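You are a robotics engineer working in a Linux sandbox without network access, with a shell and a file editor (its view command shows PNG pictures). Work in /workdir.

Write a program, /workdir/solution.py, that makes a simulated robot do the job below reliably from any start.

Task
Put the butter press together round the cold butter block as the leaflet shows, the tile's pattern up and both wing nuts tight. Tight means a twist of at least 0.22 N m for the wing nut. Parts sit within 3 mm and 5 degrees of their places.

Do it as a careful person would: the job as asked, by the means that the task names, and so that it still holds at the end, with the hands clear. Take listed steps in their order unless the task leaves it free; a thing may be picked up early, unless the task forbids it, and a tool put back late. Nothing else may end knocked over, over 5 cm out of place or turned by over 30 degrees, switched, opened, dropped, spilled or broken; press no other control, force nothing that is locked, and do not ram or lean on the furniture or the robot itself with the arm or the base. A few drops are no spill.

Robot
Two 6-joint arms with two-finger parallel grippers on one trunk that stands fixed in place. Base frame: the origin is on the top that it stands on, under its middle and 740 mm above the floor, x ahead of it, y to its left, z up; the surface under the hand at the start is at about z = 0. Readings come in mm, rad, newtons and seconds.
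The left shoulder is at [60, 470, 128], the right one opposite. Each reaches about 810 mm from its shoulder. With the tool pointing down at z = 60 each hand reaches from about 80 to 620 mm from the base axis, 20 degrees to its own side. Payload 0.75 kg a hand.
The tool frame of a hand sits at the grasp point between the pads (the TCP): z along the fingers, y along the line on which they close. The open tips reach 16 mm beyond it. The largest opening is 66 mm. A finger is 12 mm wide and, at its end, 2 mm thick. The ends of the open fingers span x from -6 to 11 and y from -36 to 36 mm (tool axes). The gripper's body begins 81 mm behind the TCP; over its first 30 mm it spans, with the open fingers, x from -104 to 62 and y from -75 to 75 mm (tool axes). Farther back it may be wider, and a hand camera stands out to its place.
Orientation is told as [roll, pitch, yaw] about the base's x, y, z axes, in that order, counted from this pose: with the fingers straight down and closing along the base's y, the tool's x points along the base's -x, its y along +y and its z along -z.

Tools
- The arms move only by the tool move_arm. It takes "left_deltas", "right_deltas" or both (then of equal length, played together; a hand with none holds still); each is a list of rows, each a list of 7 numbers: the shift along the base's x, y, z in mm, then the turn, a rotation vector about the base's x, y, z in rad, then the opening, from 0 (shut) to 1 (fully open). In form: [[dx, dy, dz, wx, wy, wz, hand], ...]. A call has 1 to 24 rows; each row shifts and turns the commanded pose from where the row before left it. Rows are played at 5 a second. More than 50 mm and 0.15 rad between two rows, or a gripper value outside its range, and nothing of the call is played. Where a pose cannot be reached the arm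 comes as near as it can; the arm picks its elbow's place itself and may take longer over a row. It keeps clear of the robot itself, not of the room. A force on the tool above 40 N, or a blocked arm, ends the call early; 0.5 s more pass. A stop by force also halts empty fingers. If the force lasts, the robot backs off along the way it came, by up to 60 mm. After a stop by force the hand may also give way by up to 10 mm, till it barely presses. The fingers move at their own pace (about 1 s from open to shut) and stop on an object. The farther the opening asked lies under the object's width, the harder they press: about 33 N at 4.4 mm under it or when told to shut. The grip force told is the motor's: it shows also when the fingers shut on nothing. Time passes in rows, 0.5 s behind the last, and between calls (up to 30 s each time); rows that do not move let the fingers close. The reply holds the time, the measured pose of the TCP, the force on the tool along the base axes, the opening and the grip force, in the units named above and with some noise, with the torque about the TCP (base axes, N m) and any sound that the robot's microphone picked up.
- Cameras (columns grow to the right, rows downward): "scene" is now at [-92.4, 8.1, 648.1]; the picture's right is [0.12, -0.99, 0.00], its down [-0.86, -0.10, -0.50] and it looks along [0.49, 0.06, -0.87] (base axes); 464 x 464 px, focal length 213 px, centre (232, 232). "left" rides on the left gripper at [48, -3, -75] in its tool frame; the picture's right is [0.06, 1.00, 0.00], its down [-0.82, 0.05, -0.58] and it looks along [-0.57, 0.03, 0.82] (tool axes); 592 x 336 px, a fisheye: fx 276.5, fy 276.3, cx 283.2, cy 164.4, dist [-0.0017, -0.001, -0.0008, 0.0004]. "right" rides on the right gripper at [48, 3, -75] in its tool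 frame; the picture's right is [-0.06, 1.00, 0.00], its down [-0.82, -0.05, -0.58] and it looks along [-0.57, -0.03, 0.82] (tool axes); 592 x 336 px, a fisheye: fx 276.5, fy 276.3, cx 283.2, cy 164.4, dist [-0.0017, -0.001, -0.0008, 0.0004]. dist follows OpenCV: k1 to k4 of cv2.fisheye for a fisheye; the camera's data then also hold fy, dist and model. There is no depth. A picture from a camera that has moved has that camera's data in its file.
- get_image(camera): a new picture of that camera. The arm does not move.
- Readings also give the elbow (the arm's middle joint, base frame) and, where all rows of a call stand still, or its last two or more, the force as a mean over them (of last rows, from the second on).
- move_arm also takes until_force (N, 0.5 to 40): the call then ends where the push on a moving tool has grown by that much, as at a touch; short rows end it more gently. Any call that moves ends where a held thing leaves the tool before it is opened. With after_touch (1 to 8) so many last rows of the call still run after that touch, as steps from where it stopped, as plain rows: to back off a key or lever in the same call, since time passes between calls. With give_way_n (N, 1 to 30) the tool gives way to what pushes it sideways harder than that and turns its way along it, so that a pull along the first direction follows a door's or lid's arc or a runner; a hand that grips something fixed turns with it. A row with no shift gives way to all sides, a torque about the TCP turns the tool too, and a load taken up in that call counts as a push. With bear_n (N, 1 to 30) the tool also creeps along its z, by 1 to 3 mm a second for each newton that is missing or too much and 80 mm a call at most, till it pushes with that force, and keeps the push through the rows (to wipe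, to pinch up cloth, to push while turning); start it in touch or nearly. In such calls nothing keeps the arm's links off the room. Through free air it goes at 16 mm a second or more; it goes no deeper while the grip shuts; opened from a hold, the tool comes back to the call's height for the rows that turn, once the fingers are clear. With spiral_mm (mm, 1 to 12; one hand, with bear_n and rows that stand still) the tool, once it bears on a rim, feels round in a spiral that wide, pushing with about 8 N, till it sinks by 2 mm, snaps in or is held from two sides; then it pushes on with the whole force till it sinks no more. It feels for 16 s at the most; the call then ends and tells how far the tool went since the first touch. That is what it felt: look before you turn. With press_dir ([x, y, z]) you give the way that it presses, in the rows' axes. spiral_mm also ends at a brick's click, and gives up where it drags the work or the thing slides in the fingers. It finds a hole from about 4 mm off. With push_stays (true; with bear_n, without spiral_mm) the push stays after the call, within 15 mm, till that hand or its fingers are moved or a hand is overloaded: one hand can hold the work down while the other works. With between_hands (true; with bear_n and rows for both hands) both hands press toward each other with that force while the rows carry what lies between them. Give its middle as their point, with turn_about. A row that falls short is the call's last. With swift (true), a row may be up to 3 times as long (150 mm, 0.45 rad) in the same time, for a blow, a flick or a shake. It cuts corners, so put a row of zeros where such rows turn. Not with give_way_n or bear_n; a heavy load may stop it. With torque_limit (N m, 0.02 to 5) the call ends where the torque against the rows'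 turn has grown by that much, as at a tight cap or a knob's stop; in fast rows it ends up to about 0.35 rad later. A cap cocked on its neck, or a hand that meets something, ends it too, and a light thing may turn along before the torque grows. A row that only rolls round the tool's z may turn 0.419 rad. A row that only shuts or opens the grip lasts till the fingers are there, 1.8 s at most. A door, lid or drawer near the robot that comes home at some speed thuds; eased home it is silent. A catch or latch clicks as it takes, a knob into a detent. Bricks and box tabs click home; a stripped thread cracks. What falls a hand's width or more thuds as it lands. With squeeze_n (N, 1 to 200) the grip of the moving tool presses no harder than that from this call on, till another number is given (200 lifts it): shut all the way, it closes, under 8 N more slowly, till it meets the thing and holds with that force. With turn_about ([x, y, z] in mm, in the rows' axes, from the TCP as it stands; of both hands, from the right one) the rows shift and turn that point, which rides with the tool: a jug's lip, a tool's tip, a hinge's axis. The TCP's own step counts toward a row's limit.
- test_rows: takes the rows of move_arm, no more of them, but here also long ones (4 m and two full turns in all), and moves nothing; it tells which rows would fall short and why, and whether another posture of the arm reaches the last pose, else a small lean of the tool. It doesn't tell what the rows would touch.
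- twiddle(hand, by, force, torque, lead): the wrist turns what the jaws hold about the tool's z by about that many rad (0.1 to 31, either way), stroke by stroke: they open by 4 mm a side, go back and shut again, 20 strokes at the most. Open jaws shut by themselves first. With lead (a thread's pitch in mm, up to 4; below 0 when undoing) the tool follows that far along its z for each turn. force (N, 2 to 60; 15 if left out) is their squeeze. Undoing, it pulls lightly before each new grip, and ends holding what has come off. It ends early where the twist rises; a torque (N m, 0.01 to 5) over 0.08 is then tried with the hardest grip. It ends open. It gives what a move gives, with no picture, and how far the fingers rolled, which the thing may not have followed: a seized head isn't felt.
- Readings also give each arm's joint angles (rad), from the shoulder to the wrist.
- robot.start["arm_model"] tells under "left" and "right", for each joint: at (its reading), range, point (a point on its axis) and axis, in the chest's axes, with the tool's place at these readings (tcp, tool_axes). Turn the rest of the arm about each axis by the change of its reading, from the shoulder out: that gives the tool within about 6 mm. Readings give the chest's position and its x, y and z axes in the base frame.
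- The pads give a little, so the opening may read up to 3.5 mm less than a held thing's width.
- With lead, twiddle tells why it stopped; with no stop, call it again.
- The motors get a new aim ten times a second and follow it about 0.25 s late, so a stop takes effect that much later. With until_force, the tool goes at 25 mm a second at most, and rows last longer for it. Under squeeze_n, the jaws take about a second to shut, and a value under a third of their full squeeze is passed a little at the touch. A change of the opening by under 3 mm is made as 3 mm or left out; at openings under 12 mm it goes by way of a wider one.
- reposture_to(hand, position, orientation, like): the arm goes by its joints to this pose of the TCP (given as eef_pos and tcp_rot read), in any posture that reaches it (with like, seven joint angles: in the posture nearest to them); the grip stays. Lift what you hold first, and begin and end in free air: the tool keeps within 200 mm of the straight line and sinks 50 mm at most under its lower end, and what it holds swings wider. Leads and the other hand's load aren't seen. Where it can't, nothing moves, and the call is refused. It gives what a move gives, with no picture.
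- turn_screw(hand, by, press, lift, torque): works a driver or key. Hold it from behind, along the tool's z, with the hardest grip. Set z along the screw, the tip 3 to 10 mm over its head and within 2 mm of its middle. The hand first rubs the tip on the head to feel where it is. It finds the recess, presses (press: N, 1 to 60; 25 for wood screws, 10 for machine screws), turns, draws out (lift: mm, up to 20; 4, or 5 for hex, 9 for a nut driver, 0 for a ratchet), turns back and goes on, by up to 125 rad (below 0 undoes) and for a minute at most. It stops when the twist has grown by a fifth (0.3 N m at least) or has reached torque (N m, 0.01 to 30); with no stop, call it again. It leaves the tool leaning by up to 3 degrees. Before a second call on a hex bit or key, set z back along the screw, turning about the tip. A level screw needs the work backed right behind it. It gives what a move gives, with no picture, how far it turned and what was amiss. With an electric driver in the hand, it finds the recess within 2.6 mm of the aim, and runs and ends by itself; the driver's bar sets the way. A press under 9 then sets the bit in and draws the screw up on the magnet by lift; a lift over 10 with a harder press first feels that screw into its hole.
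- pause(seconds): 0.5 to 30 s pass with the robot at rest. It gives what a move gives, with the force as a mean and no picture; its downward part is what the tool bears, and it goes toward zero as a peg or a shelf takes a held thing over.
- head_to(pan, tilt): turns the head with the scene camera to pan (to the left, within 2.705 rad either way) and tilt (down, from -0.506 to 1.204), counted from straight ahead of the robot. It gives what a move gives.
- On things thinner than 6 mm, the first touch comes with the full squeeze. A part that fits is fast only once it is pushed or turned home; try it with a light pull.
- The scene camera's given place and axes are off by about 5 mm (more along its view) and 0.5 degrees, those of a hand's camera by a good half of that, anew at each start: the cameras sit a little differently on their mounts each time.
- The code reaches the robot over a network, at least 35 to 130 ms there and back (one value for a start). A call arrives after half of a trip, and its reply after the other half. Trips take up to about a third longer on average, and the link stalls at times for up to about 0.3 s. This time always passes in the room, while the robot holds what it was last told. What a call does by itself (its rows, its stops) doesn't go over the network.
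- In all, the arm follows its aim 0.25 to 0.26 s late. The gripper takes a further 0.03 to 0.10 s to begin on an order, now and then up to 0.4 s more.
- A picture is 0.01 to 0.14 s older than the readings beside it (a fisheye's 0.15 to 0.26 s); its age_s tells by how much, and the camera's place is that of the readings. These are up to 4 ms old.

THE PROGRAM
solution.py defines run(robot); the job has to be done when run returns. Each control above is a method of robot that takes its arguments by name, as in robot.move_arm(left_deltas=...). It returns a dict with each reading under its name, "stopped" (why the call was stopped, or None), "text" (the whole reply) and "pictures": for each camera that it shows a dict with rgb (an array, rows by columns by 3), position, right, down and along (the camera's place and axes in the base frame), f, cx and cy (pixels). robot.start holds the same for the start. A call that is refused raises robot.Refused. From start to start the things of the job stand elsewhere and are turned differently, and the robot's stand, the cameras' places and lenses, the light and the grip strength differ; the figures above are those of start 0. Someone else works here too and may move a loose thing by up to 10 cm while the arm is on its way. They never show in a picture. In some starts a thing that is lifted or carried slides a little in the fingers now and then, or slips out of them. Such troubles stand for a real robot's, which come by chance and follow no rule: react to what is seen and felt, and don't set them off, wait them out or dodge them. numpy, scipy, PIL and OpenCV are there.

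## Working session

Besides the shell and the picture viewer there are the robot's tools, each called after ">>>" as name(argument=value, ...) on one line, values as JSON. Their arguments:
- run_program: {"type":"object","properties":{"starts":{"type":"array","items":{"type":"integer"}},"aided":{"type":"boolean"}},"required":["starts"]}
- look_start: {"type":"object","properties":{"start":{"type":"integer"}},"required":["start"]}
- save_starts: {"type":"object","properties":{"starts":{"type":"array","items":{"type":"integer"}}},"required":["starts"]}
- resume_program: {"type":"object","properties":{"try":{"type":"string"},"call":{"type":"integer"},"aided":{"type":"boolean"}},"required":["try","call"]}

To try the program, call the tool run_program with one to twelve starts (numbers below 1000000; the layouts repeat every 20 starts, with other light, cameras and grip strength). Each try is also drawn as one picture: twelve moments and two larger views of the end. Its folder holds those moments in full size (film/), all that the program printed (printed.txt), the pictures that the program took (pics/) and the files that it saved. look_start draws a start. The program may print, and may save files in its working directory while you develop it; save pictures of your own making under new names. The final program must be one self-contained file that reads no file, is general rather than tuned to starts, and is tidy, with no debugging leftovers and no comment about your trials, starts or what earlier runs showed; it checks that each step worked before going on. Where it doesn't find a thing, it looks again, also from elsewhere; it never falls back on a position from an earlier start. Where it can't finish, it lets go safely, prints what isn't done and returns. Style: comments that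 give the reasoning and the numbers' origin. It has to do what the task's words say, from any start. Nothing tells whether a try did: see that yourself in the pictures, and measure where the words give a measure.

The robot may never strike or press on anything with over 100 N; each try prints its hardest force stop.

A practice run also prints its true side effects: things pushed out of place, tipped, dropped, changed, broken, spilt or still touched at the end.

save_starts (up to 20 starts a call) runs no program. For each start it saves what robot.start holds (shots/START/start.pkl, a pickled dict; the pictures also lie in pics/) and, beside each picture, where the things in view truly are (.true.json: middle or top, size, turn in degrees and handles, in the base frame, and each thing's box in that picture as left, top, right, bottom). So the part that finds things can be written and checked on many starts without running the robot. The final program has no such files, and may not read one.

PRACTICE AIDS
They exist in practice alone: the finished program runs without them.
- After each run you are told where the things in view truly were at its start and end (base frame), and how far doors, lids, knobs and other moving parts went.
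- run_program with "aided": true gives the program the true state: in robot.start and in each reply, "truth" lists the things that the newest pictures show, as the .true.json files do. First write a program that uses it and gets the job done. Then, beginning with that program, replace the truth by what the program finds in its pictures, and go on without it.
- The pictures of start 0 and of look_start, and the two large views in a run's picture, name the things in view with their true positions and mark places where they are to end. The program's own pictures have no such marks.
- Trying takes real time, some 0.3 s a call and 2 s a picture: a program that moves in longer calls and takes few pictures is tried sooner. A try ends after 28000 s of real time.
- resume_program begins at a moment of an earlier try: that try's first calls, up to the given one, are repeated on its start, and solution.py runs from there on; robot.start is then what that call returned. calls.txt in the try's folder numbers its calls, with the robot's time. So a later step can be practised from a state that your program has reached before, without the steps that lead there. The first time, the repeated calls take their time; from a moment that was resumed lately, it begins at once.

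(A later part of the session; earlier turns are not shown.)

>>> run_program(starts=[140,141,142,143,144,145,146,147,148,149,150,151], aided=true)

```text
start 140: the program ran to its end; ended at 3542 s after 1721 calls; force stops 0; side effects: none; picture: runs/045_start140/film.png
truly, at the start (base frame, mm): butter press base middle [355.0, 46.0, 68.0], turned -89.0 degrees; pattern tile middle [237.0, -375.0, 18.0], turned 179.0 degrees; cold butter block middle [215.0, -218.0, 23.0], turned 11.0 degrees; long side board middle [237.0, 411.0, 40.0], turned -105.0 degrees; short end board middle [365.0, 411.0, 36.0], turned -105.0 degrees; spacer collar middle [302.0, -174.0, 14.0], turned 2.0 degrees; long side board middle [293.0, 397.0, 40.0], turned -105.0 degrees; short end board middle [345.0, 286.0, 36.0], turned -105.0 degrees; spacer collar middle [481.0, -257.0, 14.0], turned -133.0 degrees; red peg middle [447.0, 422.0, 39.0], turned 75.0 degrees; red peg middle [438.0, 388.0, 39.0], turned 75.0 degrees; red peg middle [428.0, 353.0, 39.0], turned 75.0 degrees; red peg middle [419.0, 318.0, 39.0], turned 75.0 degrees; plunger bar middle [373.0, -289.0, 23.0], turned -89.0 degrees; wing nut middle [554.0, -336.0, 9.0], turned -126.0 degrees; wing nut middle [505.0, -414.0, 17.0], turned -12.0 degrees
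truly, at the end (base frame, mm): butter press base middle [214.0, 14.0, 68.0], turned -25.0 degrees; long side board middle [200.0, -16.0, 54.0], turned -25.0 degrees; short end board middle [164.0, 38.0, 58.0], turned 65.0 degrees; spacer collar middle [124.0, 56.0, 112.0], turned 12.0 degrees; long side board middle [229.0, 45.0, 54.0], turned -25.0 degrees; short end board middle [265.0, -10.0, 58.0], turned -116.0 degrees; spacer collar middle [305.0, -28.0, 111.0], turned -115.0 degrees; red peg middle [169.0, -17.0, 43.0], turned -82.0 degrees; red peg middle [219.0, -41.0, 43.0], turned 75.0 degrees; red peg middle [260.0, 45.0, 43.0], turned -153.0 degrees; plunger bar middle [215.0, 15.0, 90.0], turned -25.0 degrees; wing nut middle [305.0, -28.0, 130.0], turned 58.0 degrees; wing nut middle [124.0, 57.0, 130.0], turned -119.0 degrees; green parts board middle [325.0, 358.0, 12.0], turned -105.0 degrees; green parts board middle [373.0, -289.0, 4.0], turned -89.0 degrees; vinegar cruet middle [275.0, -740.0, 46.0], turned 90.0 degrees
3547s real, cpu 218, mem 232 13 troubles | done

start 141: the program ran to its end; ended at 2097 s after 975 calls; force stops 0; side effects: none; picture: runs/045_start141/film.png
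truly, at the start (base frame, mm): butter press base middle [344.0, 46.0, 68.0], turned -90.0 degrees; pattern tile middle [187.0, -327.0, 18.0], turned -122.0 degrees; cold butter block middle [167.0, -146.0, 23.0], turned 72.0 degrees; long side board middle [202.0, 387.0, 40.0], turned -96.0 degrees; short end board middle [329.0, 406.0, 36.0], turned -96.0 degrees; spacer collar middle [466.0, -355.0, 11.0], turned -94.0 degrees; long side board middle [260.0, 381.0, 40.0], turned -96.0 degrees; short end board middle [328.0, 280.0, 36.0], turned -96.0 degrees; spacer collar middle [424.0, -348.0, 14.0], turned -94.0 degrees; red peg middle [407.0, 431.0, 39.0], turned 84.0 degrees; red peg middle [404.0, 395.0, 39.0], turned 84.0 degrees; red peg middle [400.0, 359.0, 39.0], turned 84.0 degrees; red peg middle [397.0, 323.0, 39.0], turned 84.0 degrees; plunger bar middle [320.0, -272.0, 23.0], turned -90.0 degrees; wing nut middle [418.0, -109.0, 9.0], turned 47.0 degrees; wing nut middle [391.0, -399.0, 17.0], turned -141.0 degrees
truly, at the end (base frame, mm): butter press base middle [226.0, 22.0, 68.0], turned -28.0 degrees; cold butter block middle [226.0, 22.0, 59.0], turned 152.0 degrees; long side board middle [242.0, 52.0, 54.0], turned 152.0 degrees; short end board middle [177.0, 48.0, 58.0], turned -118.0 degrees; spacer collar middle [466.0, -355.0, 11.0], turned -93.0 degrees; long side board middle [210.0, -8.0, 54.0], turned -28.0 degrees; short end board middle [275.0, -5.0, 58.0], turned -119.0 degrees; spacer collar middle [424.0, -348.0, 14.0], turned -94.0 degrees; red peg middle [179.0, -8.0, 43.0], turned -85.0 degrees; red peg middle [228.0, -34.0, 43.0], turned 119.0 degrees; red peg middle [224.0, 77.0, 43.0], turned -69.0 degrees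; red peg middle [273.0, 51.0, 43.0], turned 141.0 degrees; plunger bar middle [232.0, 18.0, 136.0], turned -28.0 degrees; wing nut middle [418.0, -109.0, 9.0], turned 47.0 degrees; wing nut middle [393.0, -397.0, 17.0], turned -142.0 degrees; green parts board middle [298.0, 348.0, 12.0], turned -95.0 degrees
1656s real, cpu 103, mem 230 12 troubles | GAVE UP too many attempts have failed ['putting in 1 x plunger bar']

start 142: the program ran to its end; ended at 2224 s after 1063 calls; force stops 0; side effects: none; picture: runs/045_start142/film.png
truly, at the start (base frame, mm): butter press base middle [322.0, 1.0, 68.0], turned -177.0 degrees; pattern tile middle [220.0, -345.0, 17.0], turned -117.0 degrees; cold butter block middle [253.0, -163.0, 25.0], turned 32.0 degrees; long side board middle [256.0, 409.0, 40.0], turned -96.0 degrees; short end board middle [382.0, 428.0, 36.0], turned -96.0 degrees; spacer collar middle [515.0, -233.0, 12.0], turned 176.0 degrees; long side board middle [313.0, 403.0, 40.0], turned -96.0 degrees; short end board middle [381.0, 301.0, 36.0], turned -96.0 degrees; spacer collar middle [312.0, -278.0, 14.0], turned -62.0 degrees; red peg middle [461.0, 451.0, 39.0], turned 84.0 degrees; red peg middle [458.0, 415.0, 39.0], turned 84.0 degrees; red peg middle [454.0, 379.0, 39.0], turned 84.0 degrees; red peg middle [450.0, 344.0, 39.0], turned 84.0 degrees; plunger bar middle [370.0, -222.0, 23.0], turned -90.0 degrees; wing nut middle [445.0, -257.0, 17.0], turned -9.0 degrees; wing nut middle [445.0, -102.0, 17.0], turned -19.0 degrees
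truly, at the end (base frame, mm): butter press base middle [220.0, 24.0, 68.0], turned 165.0 degrees; cold butter block middle [220.0, 23.0, 59.0], turned -14.0 degrees; long side board middle [211.0, -9.0, 54.0], turned -15.0 degrees; short end board middle [166.0, 38.0, 58.0], turned 75.0 degrees; spacer collar middle [515.0, -232.0, 12.0], turned 173.0 degrees; long side board middle [230.0, 56.0, 54.0], turned -15.0 degrees; short end board middle [275.0, 9.0, 58.0], turned -106.0 degrees; spacer collar middle [312.0, -278.0, 14.0], turned -62.0 degrees; red peg middle [234.0, -30.0, 43.0], turned -25.0 degrees; red peg middle [181.0, -15.0, 43.0], turned 176.0 degrees; red peg middle [205.0, 77.0, 43.0], turned 131.0 degrees; red peg middle [260.0, 62.0, 43.0], turned 150.0 degrees; plunger bar middle [220.0, -133.0, 22.0], turned 177.0 degrees; wing nut middle [443.0, -257.0, 17.0], turned -10.0 degrees; wing nut middle [449.0, -104.0, 17.0], turned -17.0 degrees; green parts board middle [351.0, 369.0, 12.0], turned -96.0 degrees
1735s real, cpu 130, mem 231 8 troubles | GAVE UP too many attempts have failed ['putting in 1 x plunger bar']

start 143: the program ran to its end; ended at 2387 s after 1218 calls; force stops 0; side effects: none; picture: runs/045_start143/film.png
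truly, at the start (base frame, mm): butter press base middle [319.0, 80.0, 68.0], turned 65.0 degrees; pattern tile middle [216.0, -287.0, 16.0], turned -123.0 degrees; cold butter block middle [102.0, -129.0, 17.0], turned -3.0 degrees; long side board middle [268.0, 455.0, 40.0], turned -97.0 degrees; short end board middle [395.0, 471.0, 36.0], turned -97.0 degrees; spacer collar middle [422.0, -275.0, 14.0], turned 2.0 degrees; long side board middle [325.0, 448.0, 40.0], turned -97.0 degrees; short end board middle [390.0, 344.0, 36.0], turned -97.0 degrees; spacer collar middle [425.0, -234.0, 14.0], turned -180.0 degrees; red peg middle [474.0, 493.0, 39.0], turned 83.0 degrees; red peg middle [470.0, 457.0, 39.0], turned 83.0 degrees; red peg middle [465.0, 421.0, 39.0], turned 83.0 degrees; red peg middle [460.0, 386.0, 39.0], turned 83.0 degrees; plunger bar middle [370.0, -222.0, 23.0], turned -90.0 degrees; wing nut middle [514.0, -278.0, 10.0], turned -76.0 degrees; wing nut middle [512.0, -187.0, 17.0], turned 116.0 degrees
truly, at the end (base frame, mm): butter press base middle [212.0, 33.0, 68.0], turned -14.0 degrees; long side board middle [204.0, 0.0, 54.0], turned 166.0 degrees; short end board middle [158.0, 47.0, 58.0], turned -105.0 degrees; long side board middle [221.0, 66.0, 54.0], turned 166.0 degrees; short end board middle [266.0, 19.0, 58.0], turned -105.0 degrees; spacer collar middle [309.0, 8.0, 111.0], turned -141.0 degrees; red peg middle [251.0, 72.0, 43.0], turned 154.0 degrees; red peg middle [227.0, -20.0, 43.0], turned 82.0 degrees; red peg middle [173.0, -6.0, 43.0], turned 42.0 degrees; red peg middle [196.0, 86.0, 43.0], turned 178.0 degrees; plunger bar middle [212.0, 32.0, 90.0], turned 166.0 degrees; wing nut middle [115.0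, 58.0, 130.0], turned -161.0 degrees; wing nut middle [309.0, 8.0, 130.0], turned -26.0 degrees; green parts board middle [362.0, 413.0, 12.0], turned -97.0 degrees; vinegar cruet middle [275.0, -690.0, 46.0], turned 90.0 degrees; salt shaker middle [195.0, -690.0, 31.0], turned 90.0 degrees
2751s real, cpu 106, mem 225 2 troubles | done

start 144: the program ran to its end; ended at 2084 s after 981 calls; force stops 0; side effects: none; picture: runs/045_start144/film.png
truly, at the start (base frame, mm): butter press base middle [305.0, 109.0, 68.0], turned 167.0 degrees; pattern tile middle [182.0, -279.0, 14.0], turned -155.0 degrees; cold butter block middle [213.0, -187.0, 23.0], turned -171.0 degrees; long side board middle [247.0, 432.0, 40.0], turned -104.0 degrees; short end board middle [375.0, 433.0, 36.0], turned -104.0 degrees; spacer collar middle [456.0, -85.0, 11.0], turned -21.0 degrees; long side board middle [303.0, 418.0, 40.0], turned -104.0 degrees; short end board middle [356.0, 308.0, 36.0], turned -104.0 degrees; red peg middle [457.0, 446.0, 39.0], turned 76.0 degrees; red peg middle [448.0, 411.0, 39.0], turned 76.0 degrees; red peg middle [439.0, 376.0, 39.0], turned 76.0 degrees; red peg middle [430.0, 341.0, 39.0], turned 76.0 degrees; plunger bar middle [370.0, -222.0, 23.0], turned -90.0 degrees; wing nut middle [523.0, -237.0, 9.0], turned 3.0 degrees; wing nut middle [474.0, -307.0, 17.0], turned 127.0 degrees; green parts board middle [337.0, 379.0, 12.0], turned -104.0 degrees
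truly, at the end (base frame, mm): butter press base middle [213.0, 34.0, 68.0], turned 169.0 degrees; cold butter block middle [212.0, 33.0, 59.0], turned 169.0 degrees; long side board middle [207.0, 1.0, 54.0], turned 169.0 degrees; short end board middle [159.0, 45.0, 58.0], turned -101.0 degrees; spacer collar middle [455.0, -85.0, 11.0], turned -21.0 degrees; long side board middle [220.0, 67.0, 54.0], turned 169.0 degrees; short end board middle [269.0, 23.0, 58.0], turned -101.0 degrees; spacer collar middle [449.0, -359.0, 11.0], turned -93.0 degrees; red peg middle [250.0, 76.0, 43.0], turned 157.0 degrees; red peg middle [195.0, 86.0, 43.0], turned 113.0 degrees; red peg middle [177.0, -7.0, 43.0], turned 45.0 degrees; red peg middle [231.0, -18.0, 43.0], turned 1.0 degrees; plunger bar middle [217.0, 39.0, 103.0], turned 169.0 degrees; wing nut middle [523.0, -237.0, 9.0], turned 3.0 degrees; wing nut middle [473.0, -303.0, 17.0], turned 129.0 degrees; green parts board middle [336.0, 379.0, 12.0], turned -104.0 degrees
1668s real, cpu 135, mem 227 6 troubles | GAVE UP too many attempts have failed ['putting in 1 x plunger bar']

start 145: the program ran to its end; ended at 1491 s after 693 calls; force stops 0; side effects: none; picture: runs/045_start145/film.png
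truly, at the start (base frame, mm): butter press base middle [344.0, 126.0, 68.0], turned -176.0 degrees; pattern tile middle [215.0, -348.0, 16.0], turned 159.0 degrees; cold butter block middle [172.0, -161.0, 17.0], turned -103.0 degrees; long side board middle [260.0, 392.0, 40.0], turned -89.0 degrees; short end board middle [383.0, 427.0, 36.0], turned -89.0 degrees; spacer collar middle [474.0, -283.0, 14.0], turned 135.0 degrees; long side board middle [318.0, 393.0, 40.0], turned -89.0 degrees; short end board middle [398.0, 301.0, 36.0], turned -89.0 degrees; spacer collar middle [488.0, -86.0, 11.0], turned -111.0 degrees; red peg middle [459.0, 460.0, 39.0], turned 91.0 degrees; red peg middle [459.0, 424.0, 39.0], turned 91.0 degrees; red peg middle [460.0, 388.0, 39.0], turned 91.0 degrees; red peg middle [461.0, 352.0, 39.0], turned 91.0 degrees; plunger bar middle [345.0, -307.0, 23.0], turned -85.0 degrees; wing nut middle [290.0, -138.0, 17.0], turned 69.0 degrees; wing nut middle [504.0, -357.0, 9.0], turned 150.0 degrees
truly, at the end (base frame, mm): butter press base middle [227.0, 27.0, 68.0], turned 166.0 degrees; cold butter block middle [226.0, 30.0, 58.0], turned -16.0 degrees; long side board middle [219.0, -6.0, 54.0], turned -14.0 degrees; short end board middle [173.0, 41.0, 58.0], turned 76.0 degrees; spacer collar middle [474.0, -283.0, 14.0], turned 135.0 degrees; long side board middle [236.0, 60.0, 54.0], turned -14.0 degrees; short end board middle [282.0, 14.0, 58.0], turned -104.0 degrees; spacer collar middle [488.0, -86.0, 11.0], turned -111.0 degrees; red peg middle [212.0, 37.0, 82.0], turned 54.0 degrees; red peg middle [458.0, 425.0, 39.0], turned 91.0 degrees; red peg middle [459.0, 389.0, 39.0], turned 91.0 degrees; red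 peg middle [460.0, 353.0, 39.0], turned 91.0 degrees; plunger bar middle [345.0, -307.0, 23.0], turned -85.0 degrees; wing nut middle [289.0, -141.0, 17.0], turned 68.0 degrees; wing nut middle [504.0, -357.0, 9.0], turned 150.0 degrees; green parts board middle [359.0, 365.0, 12.0], turned -89.0 degrees
1157s real, cpu 80, mem 228 11 troubles | GAVE UP too many attempts have failed ['putting in 4 x peg']

start 146: the program ran to its end; ended at 2134 s after 994 calls; force stops 0; side effects: none; picture: runs/045_start146/film.png
truly, at the start (base frame, mm): butter press base middle [321.0, -48.0, 68.0], turned 171.0 degrees; pattern tile middle [243.0, -345.0, 18.0], turned -26.0 degrees; cold butter block middle [259.0, -212.0, 25.0], turned 84.0 degrees; long side board middle [252.0, 317.0, 40.0], turned -97.0 degrees; short end board middle [379.0, 333.0, 36.0], turned -97.0 degrees; spacer collar middle [470.0, -188.0, 14.0], turned 10.0 degrees; long side board middle [310.0, 310.0, 40.0], turned -97.0 degrees; short end board middle [375.0, 207.0, 36.0], turned -97.0 degrees; spacer collar middle [496.0, -343.0, 10.0], turned -25.0 degrees; red peg middle [459.0, 355.0, 39.0], turned 83.0 degrees; red peg middle [454.0, 319.0, 39.0], turned 83.0 degrees; red peg middle [450.0, 284.0, 39.0], turned 83.0 degrees; red peg middle [445.0, 248.0, 39.0], turned 83.0 degrees; plunger bar middle [347.0, -306.0, 23.0], turned -91.0 degrees; wing nut middle [395.0, -331.0, 17.0], turned 92.0 degrees; wing nut middle [408.0, -226.0, 17.0], turned -72.0 degrees
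truly, at the end (base frame, mm): butter press base middle [228.0, 17.0, 68.0], turned 163.0 degrees; cold butter block middle [229.0, 21.0, 59.0], turned -16.0 degrees; long side board middle [218.0, -15.0, 54.0], turned -17.0 degrees; short end board middle [175.0, 34.0, 58.0], turned 73.0 degrees; spacer collar middle [470.0, -188.0, 14.0], turned 10.0 degrees; long side board middle [238.0, 50.0, 54.0], turned -17.0 degrees; short end board middle [282.0, 2.0, 58.0], turned -107.0 degrees; spacer collar middle [496.0, -343.0, 10.0], turned -25.0 degrees; red peg middle [187.0, -20.0, 43.0], turned -74.0 degrees; red peg middle [240.0, -37.0, 43.0], turned 40.0 degrees; red peg middle [215.0, 71.0, 43.0], turned -6.0 degrees; red peg middle [269.0, 55.0, 43.0], turned -164.0 degrees; plunger bar middle [227.0, 10.0, 102.0], turned 165.0 degrees; wing nut middle [395.0, -334.0, 17.0], turned 92.0 degrees; wing nut middle [407.0, -224.0, 17.0], turned -72.0 degrees; green parts board middle [347.0, -306.0, 4.0], turned -91.0 degrees
1764s real, cpu 127, mem 231 7 troubles | GAVE UP too many attempts have failed ['putting in 1 x plunger bar']

start 147: the program ran to its end; ended at 1207 s after 560 calls; force stops 0; side effects: none; picture: runs/045_start147/film.png
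truly, at the start (base frame, mm): butter press base middle [337.0, 67.0, 68.0], turned 4.0 degrees; pattern tile middle [243.0, -259.0, 18.0], turned 15.0 degrees; cold butter block middle [198.0, -152.0, 22.0], turned -180.0 degrees; long side board middle [237.0, 330.0, 40.0], turned -85.0 degrees; short end board middle [358.0, 373.0, 36.0], turned -85.0 degrees; spacer collar middle [391.0, -303.0, 14.0], turned 156.0 degrees; long side board middle [295.0, 335.0, 40.0], turned -85.0 degrees; short end board middle [380.0, 248.0, 36.0], turned -85.0 degrees; spacer collar middle [497.0, -209.0, 14.0], turned 2.0 degrees; red peg middle [431.0, 411.0, 39.0], turned 95.0 degrees; red peg middle [434.0, 375.0, 39.0], turned 95.0 degrees; red peg middle [437.0, 339.0, 39.0], turned 95.0 degrees; red peg middle [440.0, 303.0, 39.0], turned 95.0 degrees; plunger bar middle [348.0, -236.0, 23.0], turned -104.0 degrees; wing nut middle [460.0, -294.0, 17.0], turned 49.0 degrees; wing nut middle [406.0, -261.0, 17.0], turned -1.0 degrees
truly, at the end (base frame, mm): butter press base middle [228.0, 23.0, 68.0], turned -14.0 degrees; pattern tile middle [227.0, 23.0, 32.0], turned -14.0 degrees; cold butter block middle [228.0, 22.0, 59.0], turned 166.0 degrees; long side board middle [219.0, -10.0, 54.0], turned -14.0 degrees; short end board middle [173.0, 37.0, 58.0], turned 76.0 degrees; spacer collar middle [391.0, -303.0, 14.0], turned 156.0 degrees; long side board middle [236.0, 56.0, 54.0], turned -14.0 degrees; short end board middle [264.0, 274.0, 14.0], turned -158.0 degrees; spacer collar middle [497.0, -209.0, 14.0], turned 2.0 degrees; red peg middle [431.0, 411.0, 39.0], turned 95.0 degrees; red peg middle [434.0, 375.0, 39.0], turned 95.0 degrees; red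 peg middle [437.0, 339.0, 39.0], turned 95.0 degrees; red peg middle [440.0, 303.0, 39.0], turned 95.0 degrees; plunger bar middle [348.0, -236.0, 23.0], turned -104.0 degrees; wing nut middle [458.0, -296.0, 17.0], turned 48.0 degrees; wing nut middle [403.0, -261.0, 17.0], turned -1.0 degrees
978s real, cpu 74, mem 230 5 troubles | GAVE UP too many attempts have failed ['putting in 1 x end board']

start 148: the program ran to its end; ended at 2296 s after 1050 calls; force stops 1, the hardest at 40 N; side effects: none; picture: runs/045_start148/film.png
truly, at the start (base frame, mm): butter press base middle [381.0, 30.0, 68.0], turned -7.0 degrees; pattern tile middle [190.0, -334.0, 16.0], turned -143.0 degrees; cold butter block middle [270.0, -151.0, 25.0], turned -92.0 degrees; long side board middle [233.0, 405.0, 40.0], turned -91.0 degrees; short end board middle [358.0, 434.0, 36.0], turned -91.0 degrees; spacer collar middle [497.0, -336.0, 12.0], turned -12.0 degrees; long side board middle [291.0, 403.0, 40.0], turned -91.0 degrees; short end board middle [367.0, 307.0, 36.0], turned -91.0 degrees; spacer collar middle [340.0, -105.0, 14.0], turned -95.0 degrees; red peg middle [435.0, 464.0, 39.0], turned 89.0 degrees; red peg middle [434.0, 428.0, 39.0], turned 89.0 degrees; red peg middle [433.0, 392.0, 39.0], turned 89.0 degrees; red peg middle [432.0, 356.0, 39.0], turned 89.0 degrees; plunger bar middle [367.0, -294.0, 23.0], turned -99.0 degrees; wing nut middle [448.0, -166.0, 17.0], turned 44.0 degrees; wing nut middle [427.0, -351.0, 17.0], turned 81.0 degrees
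truly, at the end (base frame, mm): butter press base middle [223.0, 34.0, 68.0], turned -15.0 degrees; cold butter block middle [223.0, 33.0, 59.0], turned 165.0 degrees; long side board middle [215.0, 1.0, 54.0], turned -15.0 degrees; short end board middle [169.0, 48.0, 58.0], turned 75.0 degrees; spacer collar middle [497.0, -336.0, 12.0], turned -14.0 degrees; long side board middle [232.0, 67.0, 54.0], turned -15.0 degrees; short end board middle [278.0, 20.0, 58.0], turned -105.0 degrees; spacer collar middle [340.0, -105.0, 14.0], turned -96.0 degrees; red peg middle [183.0, -5.0, 43.0], turned -98.0 degrees; red peg middle [262.0, 72.0, 43.0], turned 19.0 degrees; red peg middle [238.0, -20.0, 43.0], turned 41.0 degrees; red peg middle [208.0, 86.0, 43.0], turned 177.0 degrees; plunger bar middle [237.0, -87.0, 23.0], turned 154.0 degrees; wing nut middle [446.0, -168.0, 17.0], turned 44.0 degrees; wing nut middle [427.0, -348.0, 17.0], turned 82.0 degrees; green parts board middle [330.0, 373.0, 12.0], turned -91.0 degrees
1785s real, cpu 158, mem 228 7 troubles | GAVE UP too many attempts have failed ['putting in 1 x plunger bar']

start 149: the program ran to its end; ended at 494 s after 227 calls; force stops 0; side effects: none; picture: runs/045_start149/film.png
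truly, at the start (base frame, mm): butter press base middle [328.0, -8.0, 68.0], turned -45.0 degrees; pattern tile middle [238.0, -441.0, 18.0], turned -69.0 degrees; cold butter block middle [207.0, -218.0, 22.0], turned 115.0 degrees; long side board middle [263.0, 351.0, 40.0], turned -92.0 degrees; short end board middle [388.0, 378.0, 36.0], turned -92.0 degrees; spacer collar middle [459.0, -205.0, 14.0], turned 126.0 degrees; long side board middle [321.0, 349.0, 40.0], turned -92.0 degrees; short end board middle [396.0, 252.0, 36.0], turned -92.0 degrees; red peg middle [466.0, 407.0, 39.0], turned 88.0 degrees; red peg middle [464.0, 371.0, 39.0], turned 88.0 degrees; red peg middle [463.0, 335.0, 39.0], turned 88.0 degrees; red peg middle [462.0, 299.0, 39.0], turned 88.0 degrees; plunger bar middle [365.0, -284.0, 23.0], turned -103.0 degrees; wing nut middle [445.0, -442.0, 17.0], turned -65.0 degrees; wing nut middle [526.0, -405.0, 8.0], turned 116.0 degrees; green parts board middle [362.0, 317.0, 12.0], turned -92.0 degrees
truly, at the end (base frame, mm): butter press base middle [228.0, 12.0, 68.0], turned -18.0 degrees; pattern tile middle [228.0, -90.0, 10.0], turned 163.0 degrees; cold butter block middle [207.0, -218.0, 22.0], turned 115.0 degrees; long side board middle [263.0, 351.0, 40.0], turned -92.0 degrees; short end board middle [388.0, 378.0, 36.0], turned -92.0 degrees; spacer collar middle [459.0, -205.0, 14.0], turned 126.0 degrees; long side board middle [321.0, 349.0, 40.0], turned -92.0 degrees; short end board middle [396.0, 252.0, 36.0], turned -92.0 degrees; spacer collar middle [498.0, -458.0, 11.0], turned -31.0 degrees; red peg middle [466.0, 407.0, 39.0], turned 88.0 degrees; red peg middle [464.0, 371.0, 39.0], turned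 88.0 degrees; red peg middle [463.0, 335.0, 39.0], turned 88.0 degrees; red peg middle [462.0, 299.0, 39.0], turned 88.0 degrees; plunger bar middle [365.0, -284.0, 23.0], turned -103.0 degrees; wing nut middle [444.0, -439.0, 17.0], turned -65.0 degrees; wing nut middle [526.0, -405.0, 8.0], turned 116.0 degrees
417s real, cpu 44, mem 231 5 troubles | GAVE UP too many attempts have failed ['putting in 1 x pattern tile']

start 150: the program ran to its end; ended at 1984 s after 990 calls; force stops 0; side effects: none; picture: runs/045_start150/film.png
truly, at the start (base frame, mm): butter press base middle [293.0, -37.0, 68.0], turned -156.0 degrees; pattern tile middle [258.0, -445.0, 18.0], turned 98.0 degrees; cold butter block middle [115.0, -253.0, 17.0], turned -96.0 degrees; long side board middle [241.0, 301.0, 40.0], turned -76.0 degrees; short end board middle [354.0, 361.0, 36.0], turned -76.0 degrees; spacer collar middle [463.0, -246.0, 11.0], turned -7.0 degrees; long side board middle [297.0, 314.0, 40.0], turned -76.0 degrees; short end board middle [395.0, 242.0, 36.0], turned -76.0 degrees; spacer collar middle [407.0, -216.0, 14.0], turned -142.0 degrees; red peg middle [420.0, 411.0, 39.0], turned 104.0 degrees; red peg middle [428.0, 376.0, 39.0], turned 104.0 degrees; red peg middle [437.0, 341.0, 39.0], turned 104.0 degrees; red peg middle [446.0, 306.0, 39.0], turned 104.0 degrees; plunger bar middle [327.0, -324.0, 23.0], turned -79.0 degrees; wing nut middle [427.0, -341.0, 21.0], turned -169.0 degrees; wing nut middle [420.0, -432.0, 17.0], turned -159.0 degrees
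truly, at the end (base frame, mm): butter press base middle [229.0, 22.0, 68.0], turned 165.0 degrees; long side board middle [221.0, -11.0, 54.0], turned -15.0 degrees; short end board middle [175.0, 36.0, 58.0], turned 75.0 degrees; spacer collar middle [325.0, -3.0, 111.0], turned -103.0 degrees; long side board middle [238.0, 55.0, 54.0], turned -15.0 degrees; short end board middle [283.0, 8.0, 58.0], turned -105.0 degrees; red peg middle [190.0, -18.0, 43.0], turned 36.0 degrees; red peg middle [244.0, -31.0, 43.0], turned -25.0 degrees; red peg middle [213.0, 75.0, 43.0], turned -138.0 degrees; red peg middle [267.0, 61.0, 43.0], turned -160.0 degrees; plunger bar middle [229.0, 21.0, 90.0], turned 165.0 degrees; wing nut middle [326.0, -3.0, 130.0], turned 26.0 degrees; wing nut middle [132.0, 47.0, 130.0], turned -152.0 degrees; green parts board middle [327.0, -324.0, 4.0], turned -79.0 degrees; green parts board middle [344.0, 296.0, 12.0], turned -76.0 degrees; vinegar cruet middle [275.0, -790.0, 46.0], turned 90.0 degrees
2088s real, cpu 82, mem 230 2 troubles | done

start 151: the program ran to its end; ended at 2545 s after 1180 calls; force stops 0; side effects: none; picture: runs/045_start151/film.png
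truly, at the start (base frame, mm): butter press base middle [311.0, -72.0, 68.0], turned 178.0 degrees; pattern tile middle [259.0, -422.0, 18.0], turned -101.0 degrees; cold butter block middle [228.0, -234.0, 25.0], turned 130.0 degrees; long side board middle [256.0, 346.0, 40.0], turned -97.0 degrees; short end board middle [383.0, 362.0, 36.0], turned -97.0 degrees; spacer collar middle [449.0, -220.0, 14.0], turned 94.0 degrees; long side board middle [314.0, 339.0, 40.0], turned -97.0 degrees; short end board middle [380.0, 236.0, 36.0], turned -97.0 degrees; spacer collar middle [462.0, -355.0, 14.0], turned 36.0 degrees; red peg middle [463.0, 385.0, 39.0], turned 83.0 degrees; red peg middle [458.0, 349.0, 39.0], turned 83.0 degrees; red peg middle [454.0, 313.0, 39.0], turned 83.0 degrees; red peg middle [449.0, 278.0, 39.0], turned 83.0 degrees; plunger bar middle [360.0, -316.0, 23.0], turned -86.0 degrees; wing nut middle [494.0, -433.0, 17.0], turned 29.0 degrees; wing nut middle [516.0, -262.0, 9.0], turned -96.0 degrees
truly, at the end (base frame, mm): 
1971s real, cpu 157, mem 233 8 troubles | GAVE UP too many attempts have failed ['putting in 1 x plunger bar']
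```

```bash
cd /workdir
for s in 140 141 142 143 144 145 146 147 148 149 150 151; do echo "--- $s"; grep "^DROP\|^Trouble" runs/045_start$s/out.txt | cut -c1-75 | sed 's/Trouble: //; s/the //' | uniq -c | awk '{$1=($1>1? $1"x":""); printf "%s |", $0}'; echo; done
```

```text
--- 140
 stopped in row 7 (right hand): held thing left the tool; the c |2x stopped in row 6 (left hand): held thing left the tool; the co | DROP peg 0 [ -3.7 -11.7 88.8] | dropped. | DROP peg 0 [11.2 5.1 87.1] | dropped. | DROP plunger bar 0 [-1.2 -0.7 54.5] | dropped. | DROP collar 0 [ 0.7 2.8 47.4] | dropped. | collar is not where it was. | DROP wing nut 30 [ -9.8 -26.5 23.4] | dropped. | stopped in row 8 (right hand): held thing left the tool; the c | stopped in row 10 (right hand): held thing left the tool; the | DROP wing nut 0 [ 1.2 1.2 24. ] | dropped. | wing nut is not where it was. |
--- 141
 DROP long board 30 [-14.7 26.2 90. ] | dropped. | long board is not where it was. | DROP end board 0 [ 2.9 3.4 67.4] | dropped. | end board is not where it was. | DROP peg 0 [-3.4 -8.9 87. ] | dropped. | DROP peg 100 [ 99.9 -8.3 107.1] | dropped. | DROP peg 0 [14.3 -0.7 88.4] | dropped. | DROP plunger bar 0 [ 7.4 -1.2 48.3] | dropped. |4x base is not where it was. |
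--- 142
 DROP peg 0 [-7.3 3.6 85. ] | dropped. | DROP peg 0 [13.7 0.8 88.9] | dropped. | peg is not where it was. | DROP plunger bar 100 [ 66.8 -72.8 66.8] | dropped. |4x a plunger bar is nowhere to be seen. |
--- 143
 end board is not in its place. | DROP peg 0 [ 4.2 1.1 80.5] | dropped. |
--- 144
 DROP peg 30 [ 36.9 -9.4 109. ] | dropped. | DROP plunger bar 0 [ 2.2 5.2 53.7] | dropped. |4x a plunger bar is nowhere to be seen. |
--- 145
 DROP butter 0 [-2.2 -1.4 15.9] | dropped. | DROP long board 100 [ -6. 105.3 95.4] | dropped. |2x long board is not where it was. | DROP end board 0 [ 3.9 1.3 59. ] | dropped. | end board is not where it was. | DROP peg 30 [-35. 5.8 108.5] | dropped. | peg is not where it was. |3x there is no grip on peg. |
--- 146
 DROP peg 30 [-32.6 8.2 106.7] | dropped. | DROP peg 60 [ 55.7 -35.3 100. ] | dropped. | DROP plunger bar 0 [-8.9 -5.5 55.2] | dropped. |4x a plunger bar is nowhere to be seen. |
--- 147
 DROP end board 30 [33.1 -2. 86.9] | dropped. |4x end board is not where it was. |
--- 148
 DROP peg 0 [-0.9 3.1 75.8] | dropped. | peg is not where it was. | DROP plunger bar 60 [ 39.5 -57. 64.4] | dropped. | a plunger bar is nowhere to be seen. | stopped in row 23 (left hand): force on the tool passed its li | plunger bar is not where it was. | a plunger bar is nowhere to be seen. |
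--- 149
 DROP pattern tile 100 [ 29.5 -96. 94.7] | dropped. |4x pattern tile is not where it was. |
--- 150
 DROP peg 0 [ 3.1 7.3 90.7] | dropped. | DROP collar 0 [-1.4 -0.2 44.9] | dropped. |
--- 151
 DROP peg 0 [-0.5 1.9 88. ] | dropped. | DROP peg 100 [-110.2 24.8 107.1] | dropped. | DROP peg 30 [ 35.6 -9.7 101.6] | dropped. | DROP plunger bar 100 [ 65. -77.2 67.2] | dropped. |4x a plunger bar is nowhere to be seen. |
```

```bash
cd /workdir; ls; ls dev; wc -l dev/p*.py
```

```text
dev
dev_old1
dev_old2
dev_old3
dev_old4
dev_old5
dev_old6
dev_old7
mont.py
pics
pm.py
runs
shots
solution.py
start0
v
__pycache__
aid.py
bench.py
bt.py
build.py
bun.py
dlib.py
dv.py
e60.py
e61.py
e62.py
ed.py
ex.py
fit0.py
harness.py
head.txt
lg.py
mock.py
mv.py
ns.py
ns2.py
p1_arm.py
p2_vision.py
p3_parts.py
p4_hand.py
p5_table.py
p6_job.py
pv.py
sc.py
sd.py
sl.py
sp.py
st.py
stress.py
sv.py
t1.py
t10.py
t11.py
t12.py
t13.py
t14.py
t15.py
t16.py
t17.py
t18.py
t19.py
t2.py
t20.py
t21.py
t22.py
t23.py
t24.py
t25.py
t26.py
t27.py
t28.py
t29.py
t3.py
t30.py
t31.py
t32.py
t33.py
t34.py
t35.py
t36.py
t37.py
t38.py
t39.py
t4.py
t40.py
t41.py
t42.py
t43.py
t44.py
t45.py
t46.py
t47.py
t48.py
t49.py
t5.py
t50.py
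t51.py
t52.py
t53.py
t54.py
t6.py
t60.py
t61.py
t62.py
t63.py
t64.py
t65.py
t66.py
t67.py
t68.py
t69.py
t7.py
t70.py
t71.py
t72.py
t73.py
t8.py
t9.py
tx.py
vis0.py
   232 dev/p1_arm.py
   339 dev/p2_vision.py
   222 dev/p3_parts.py
   196 dev/p4_hand.py
   371 dev/p5_table.py
   661 dev/p6_job.py
     6 dev/pv.py
  2027 total
```

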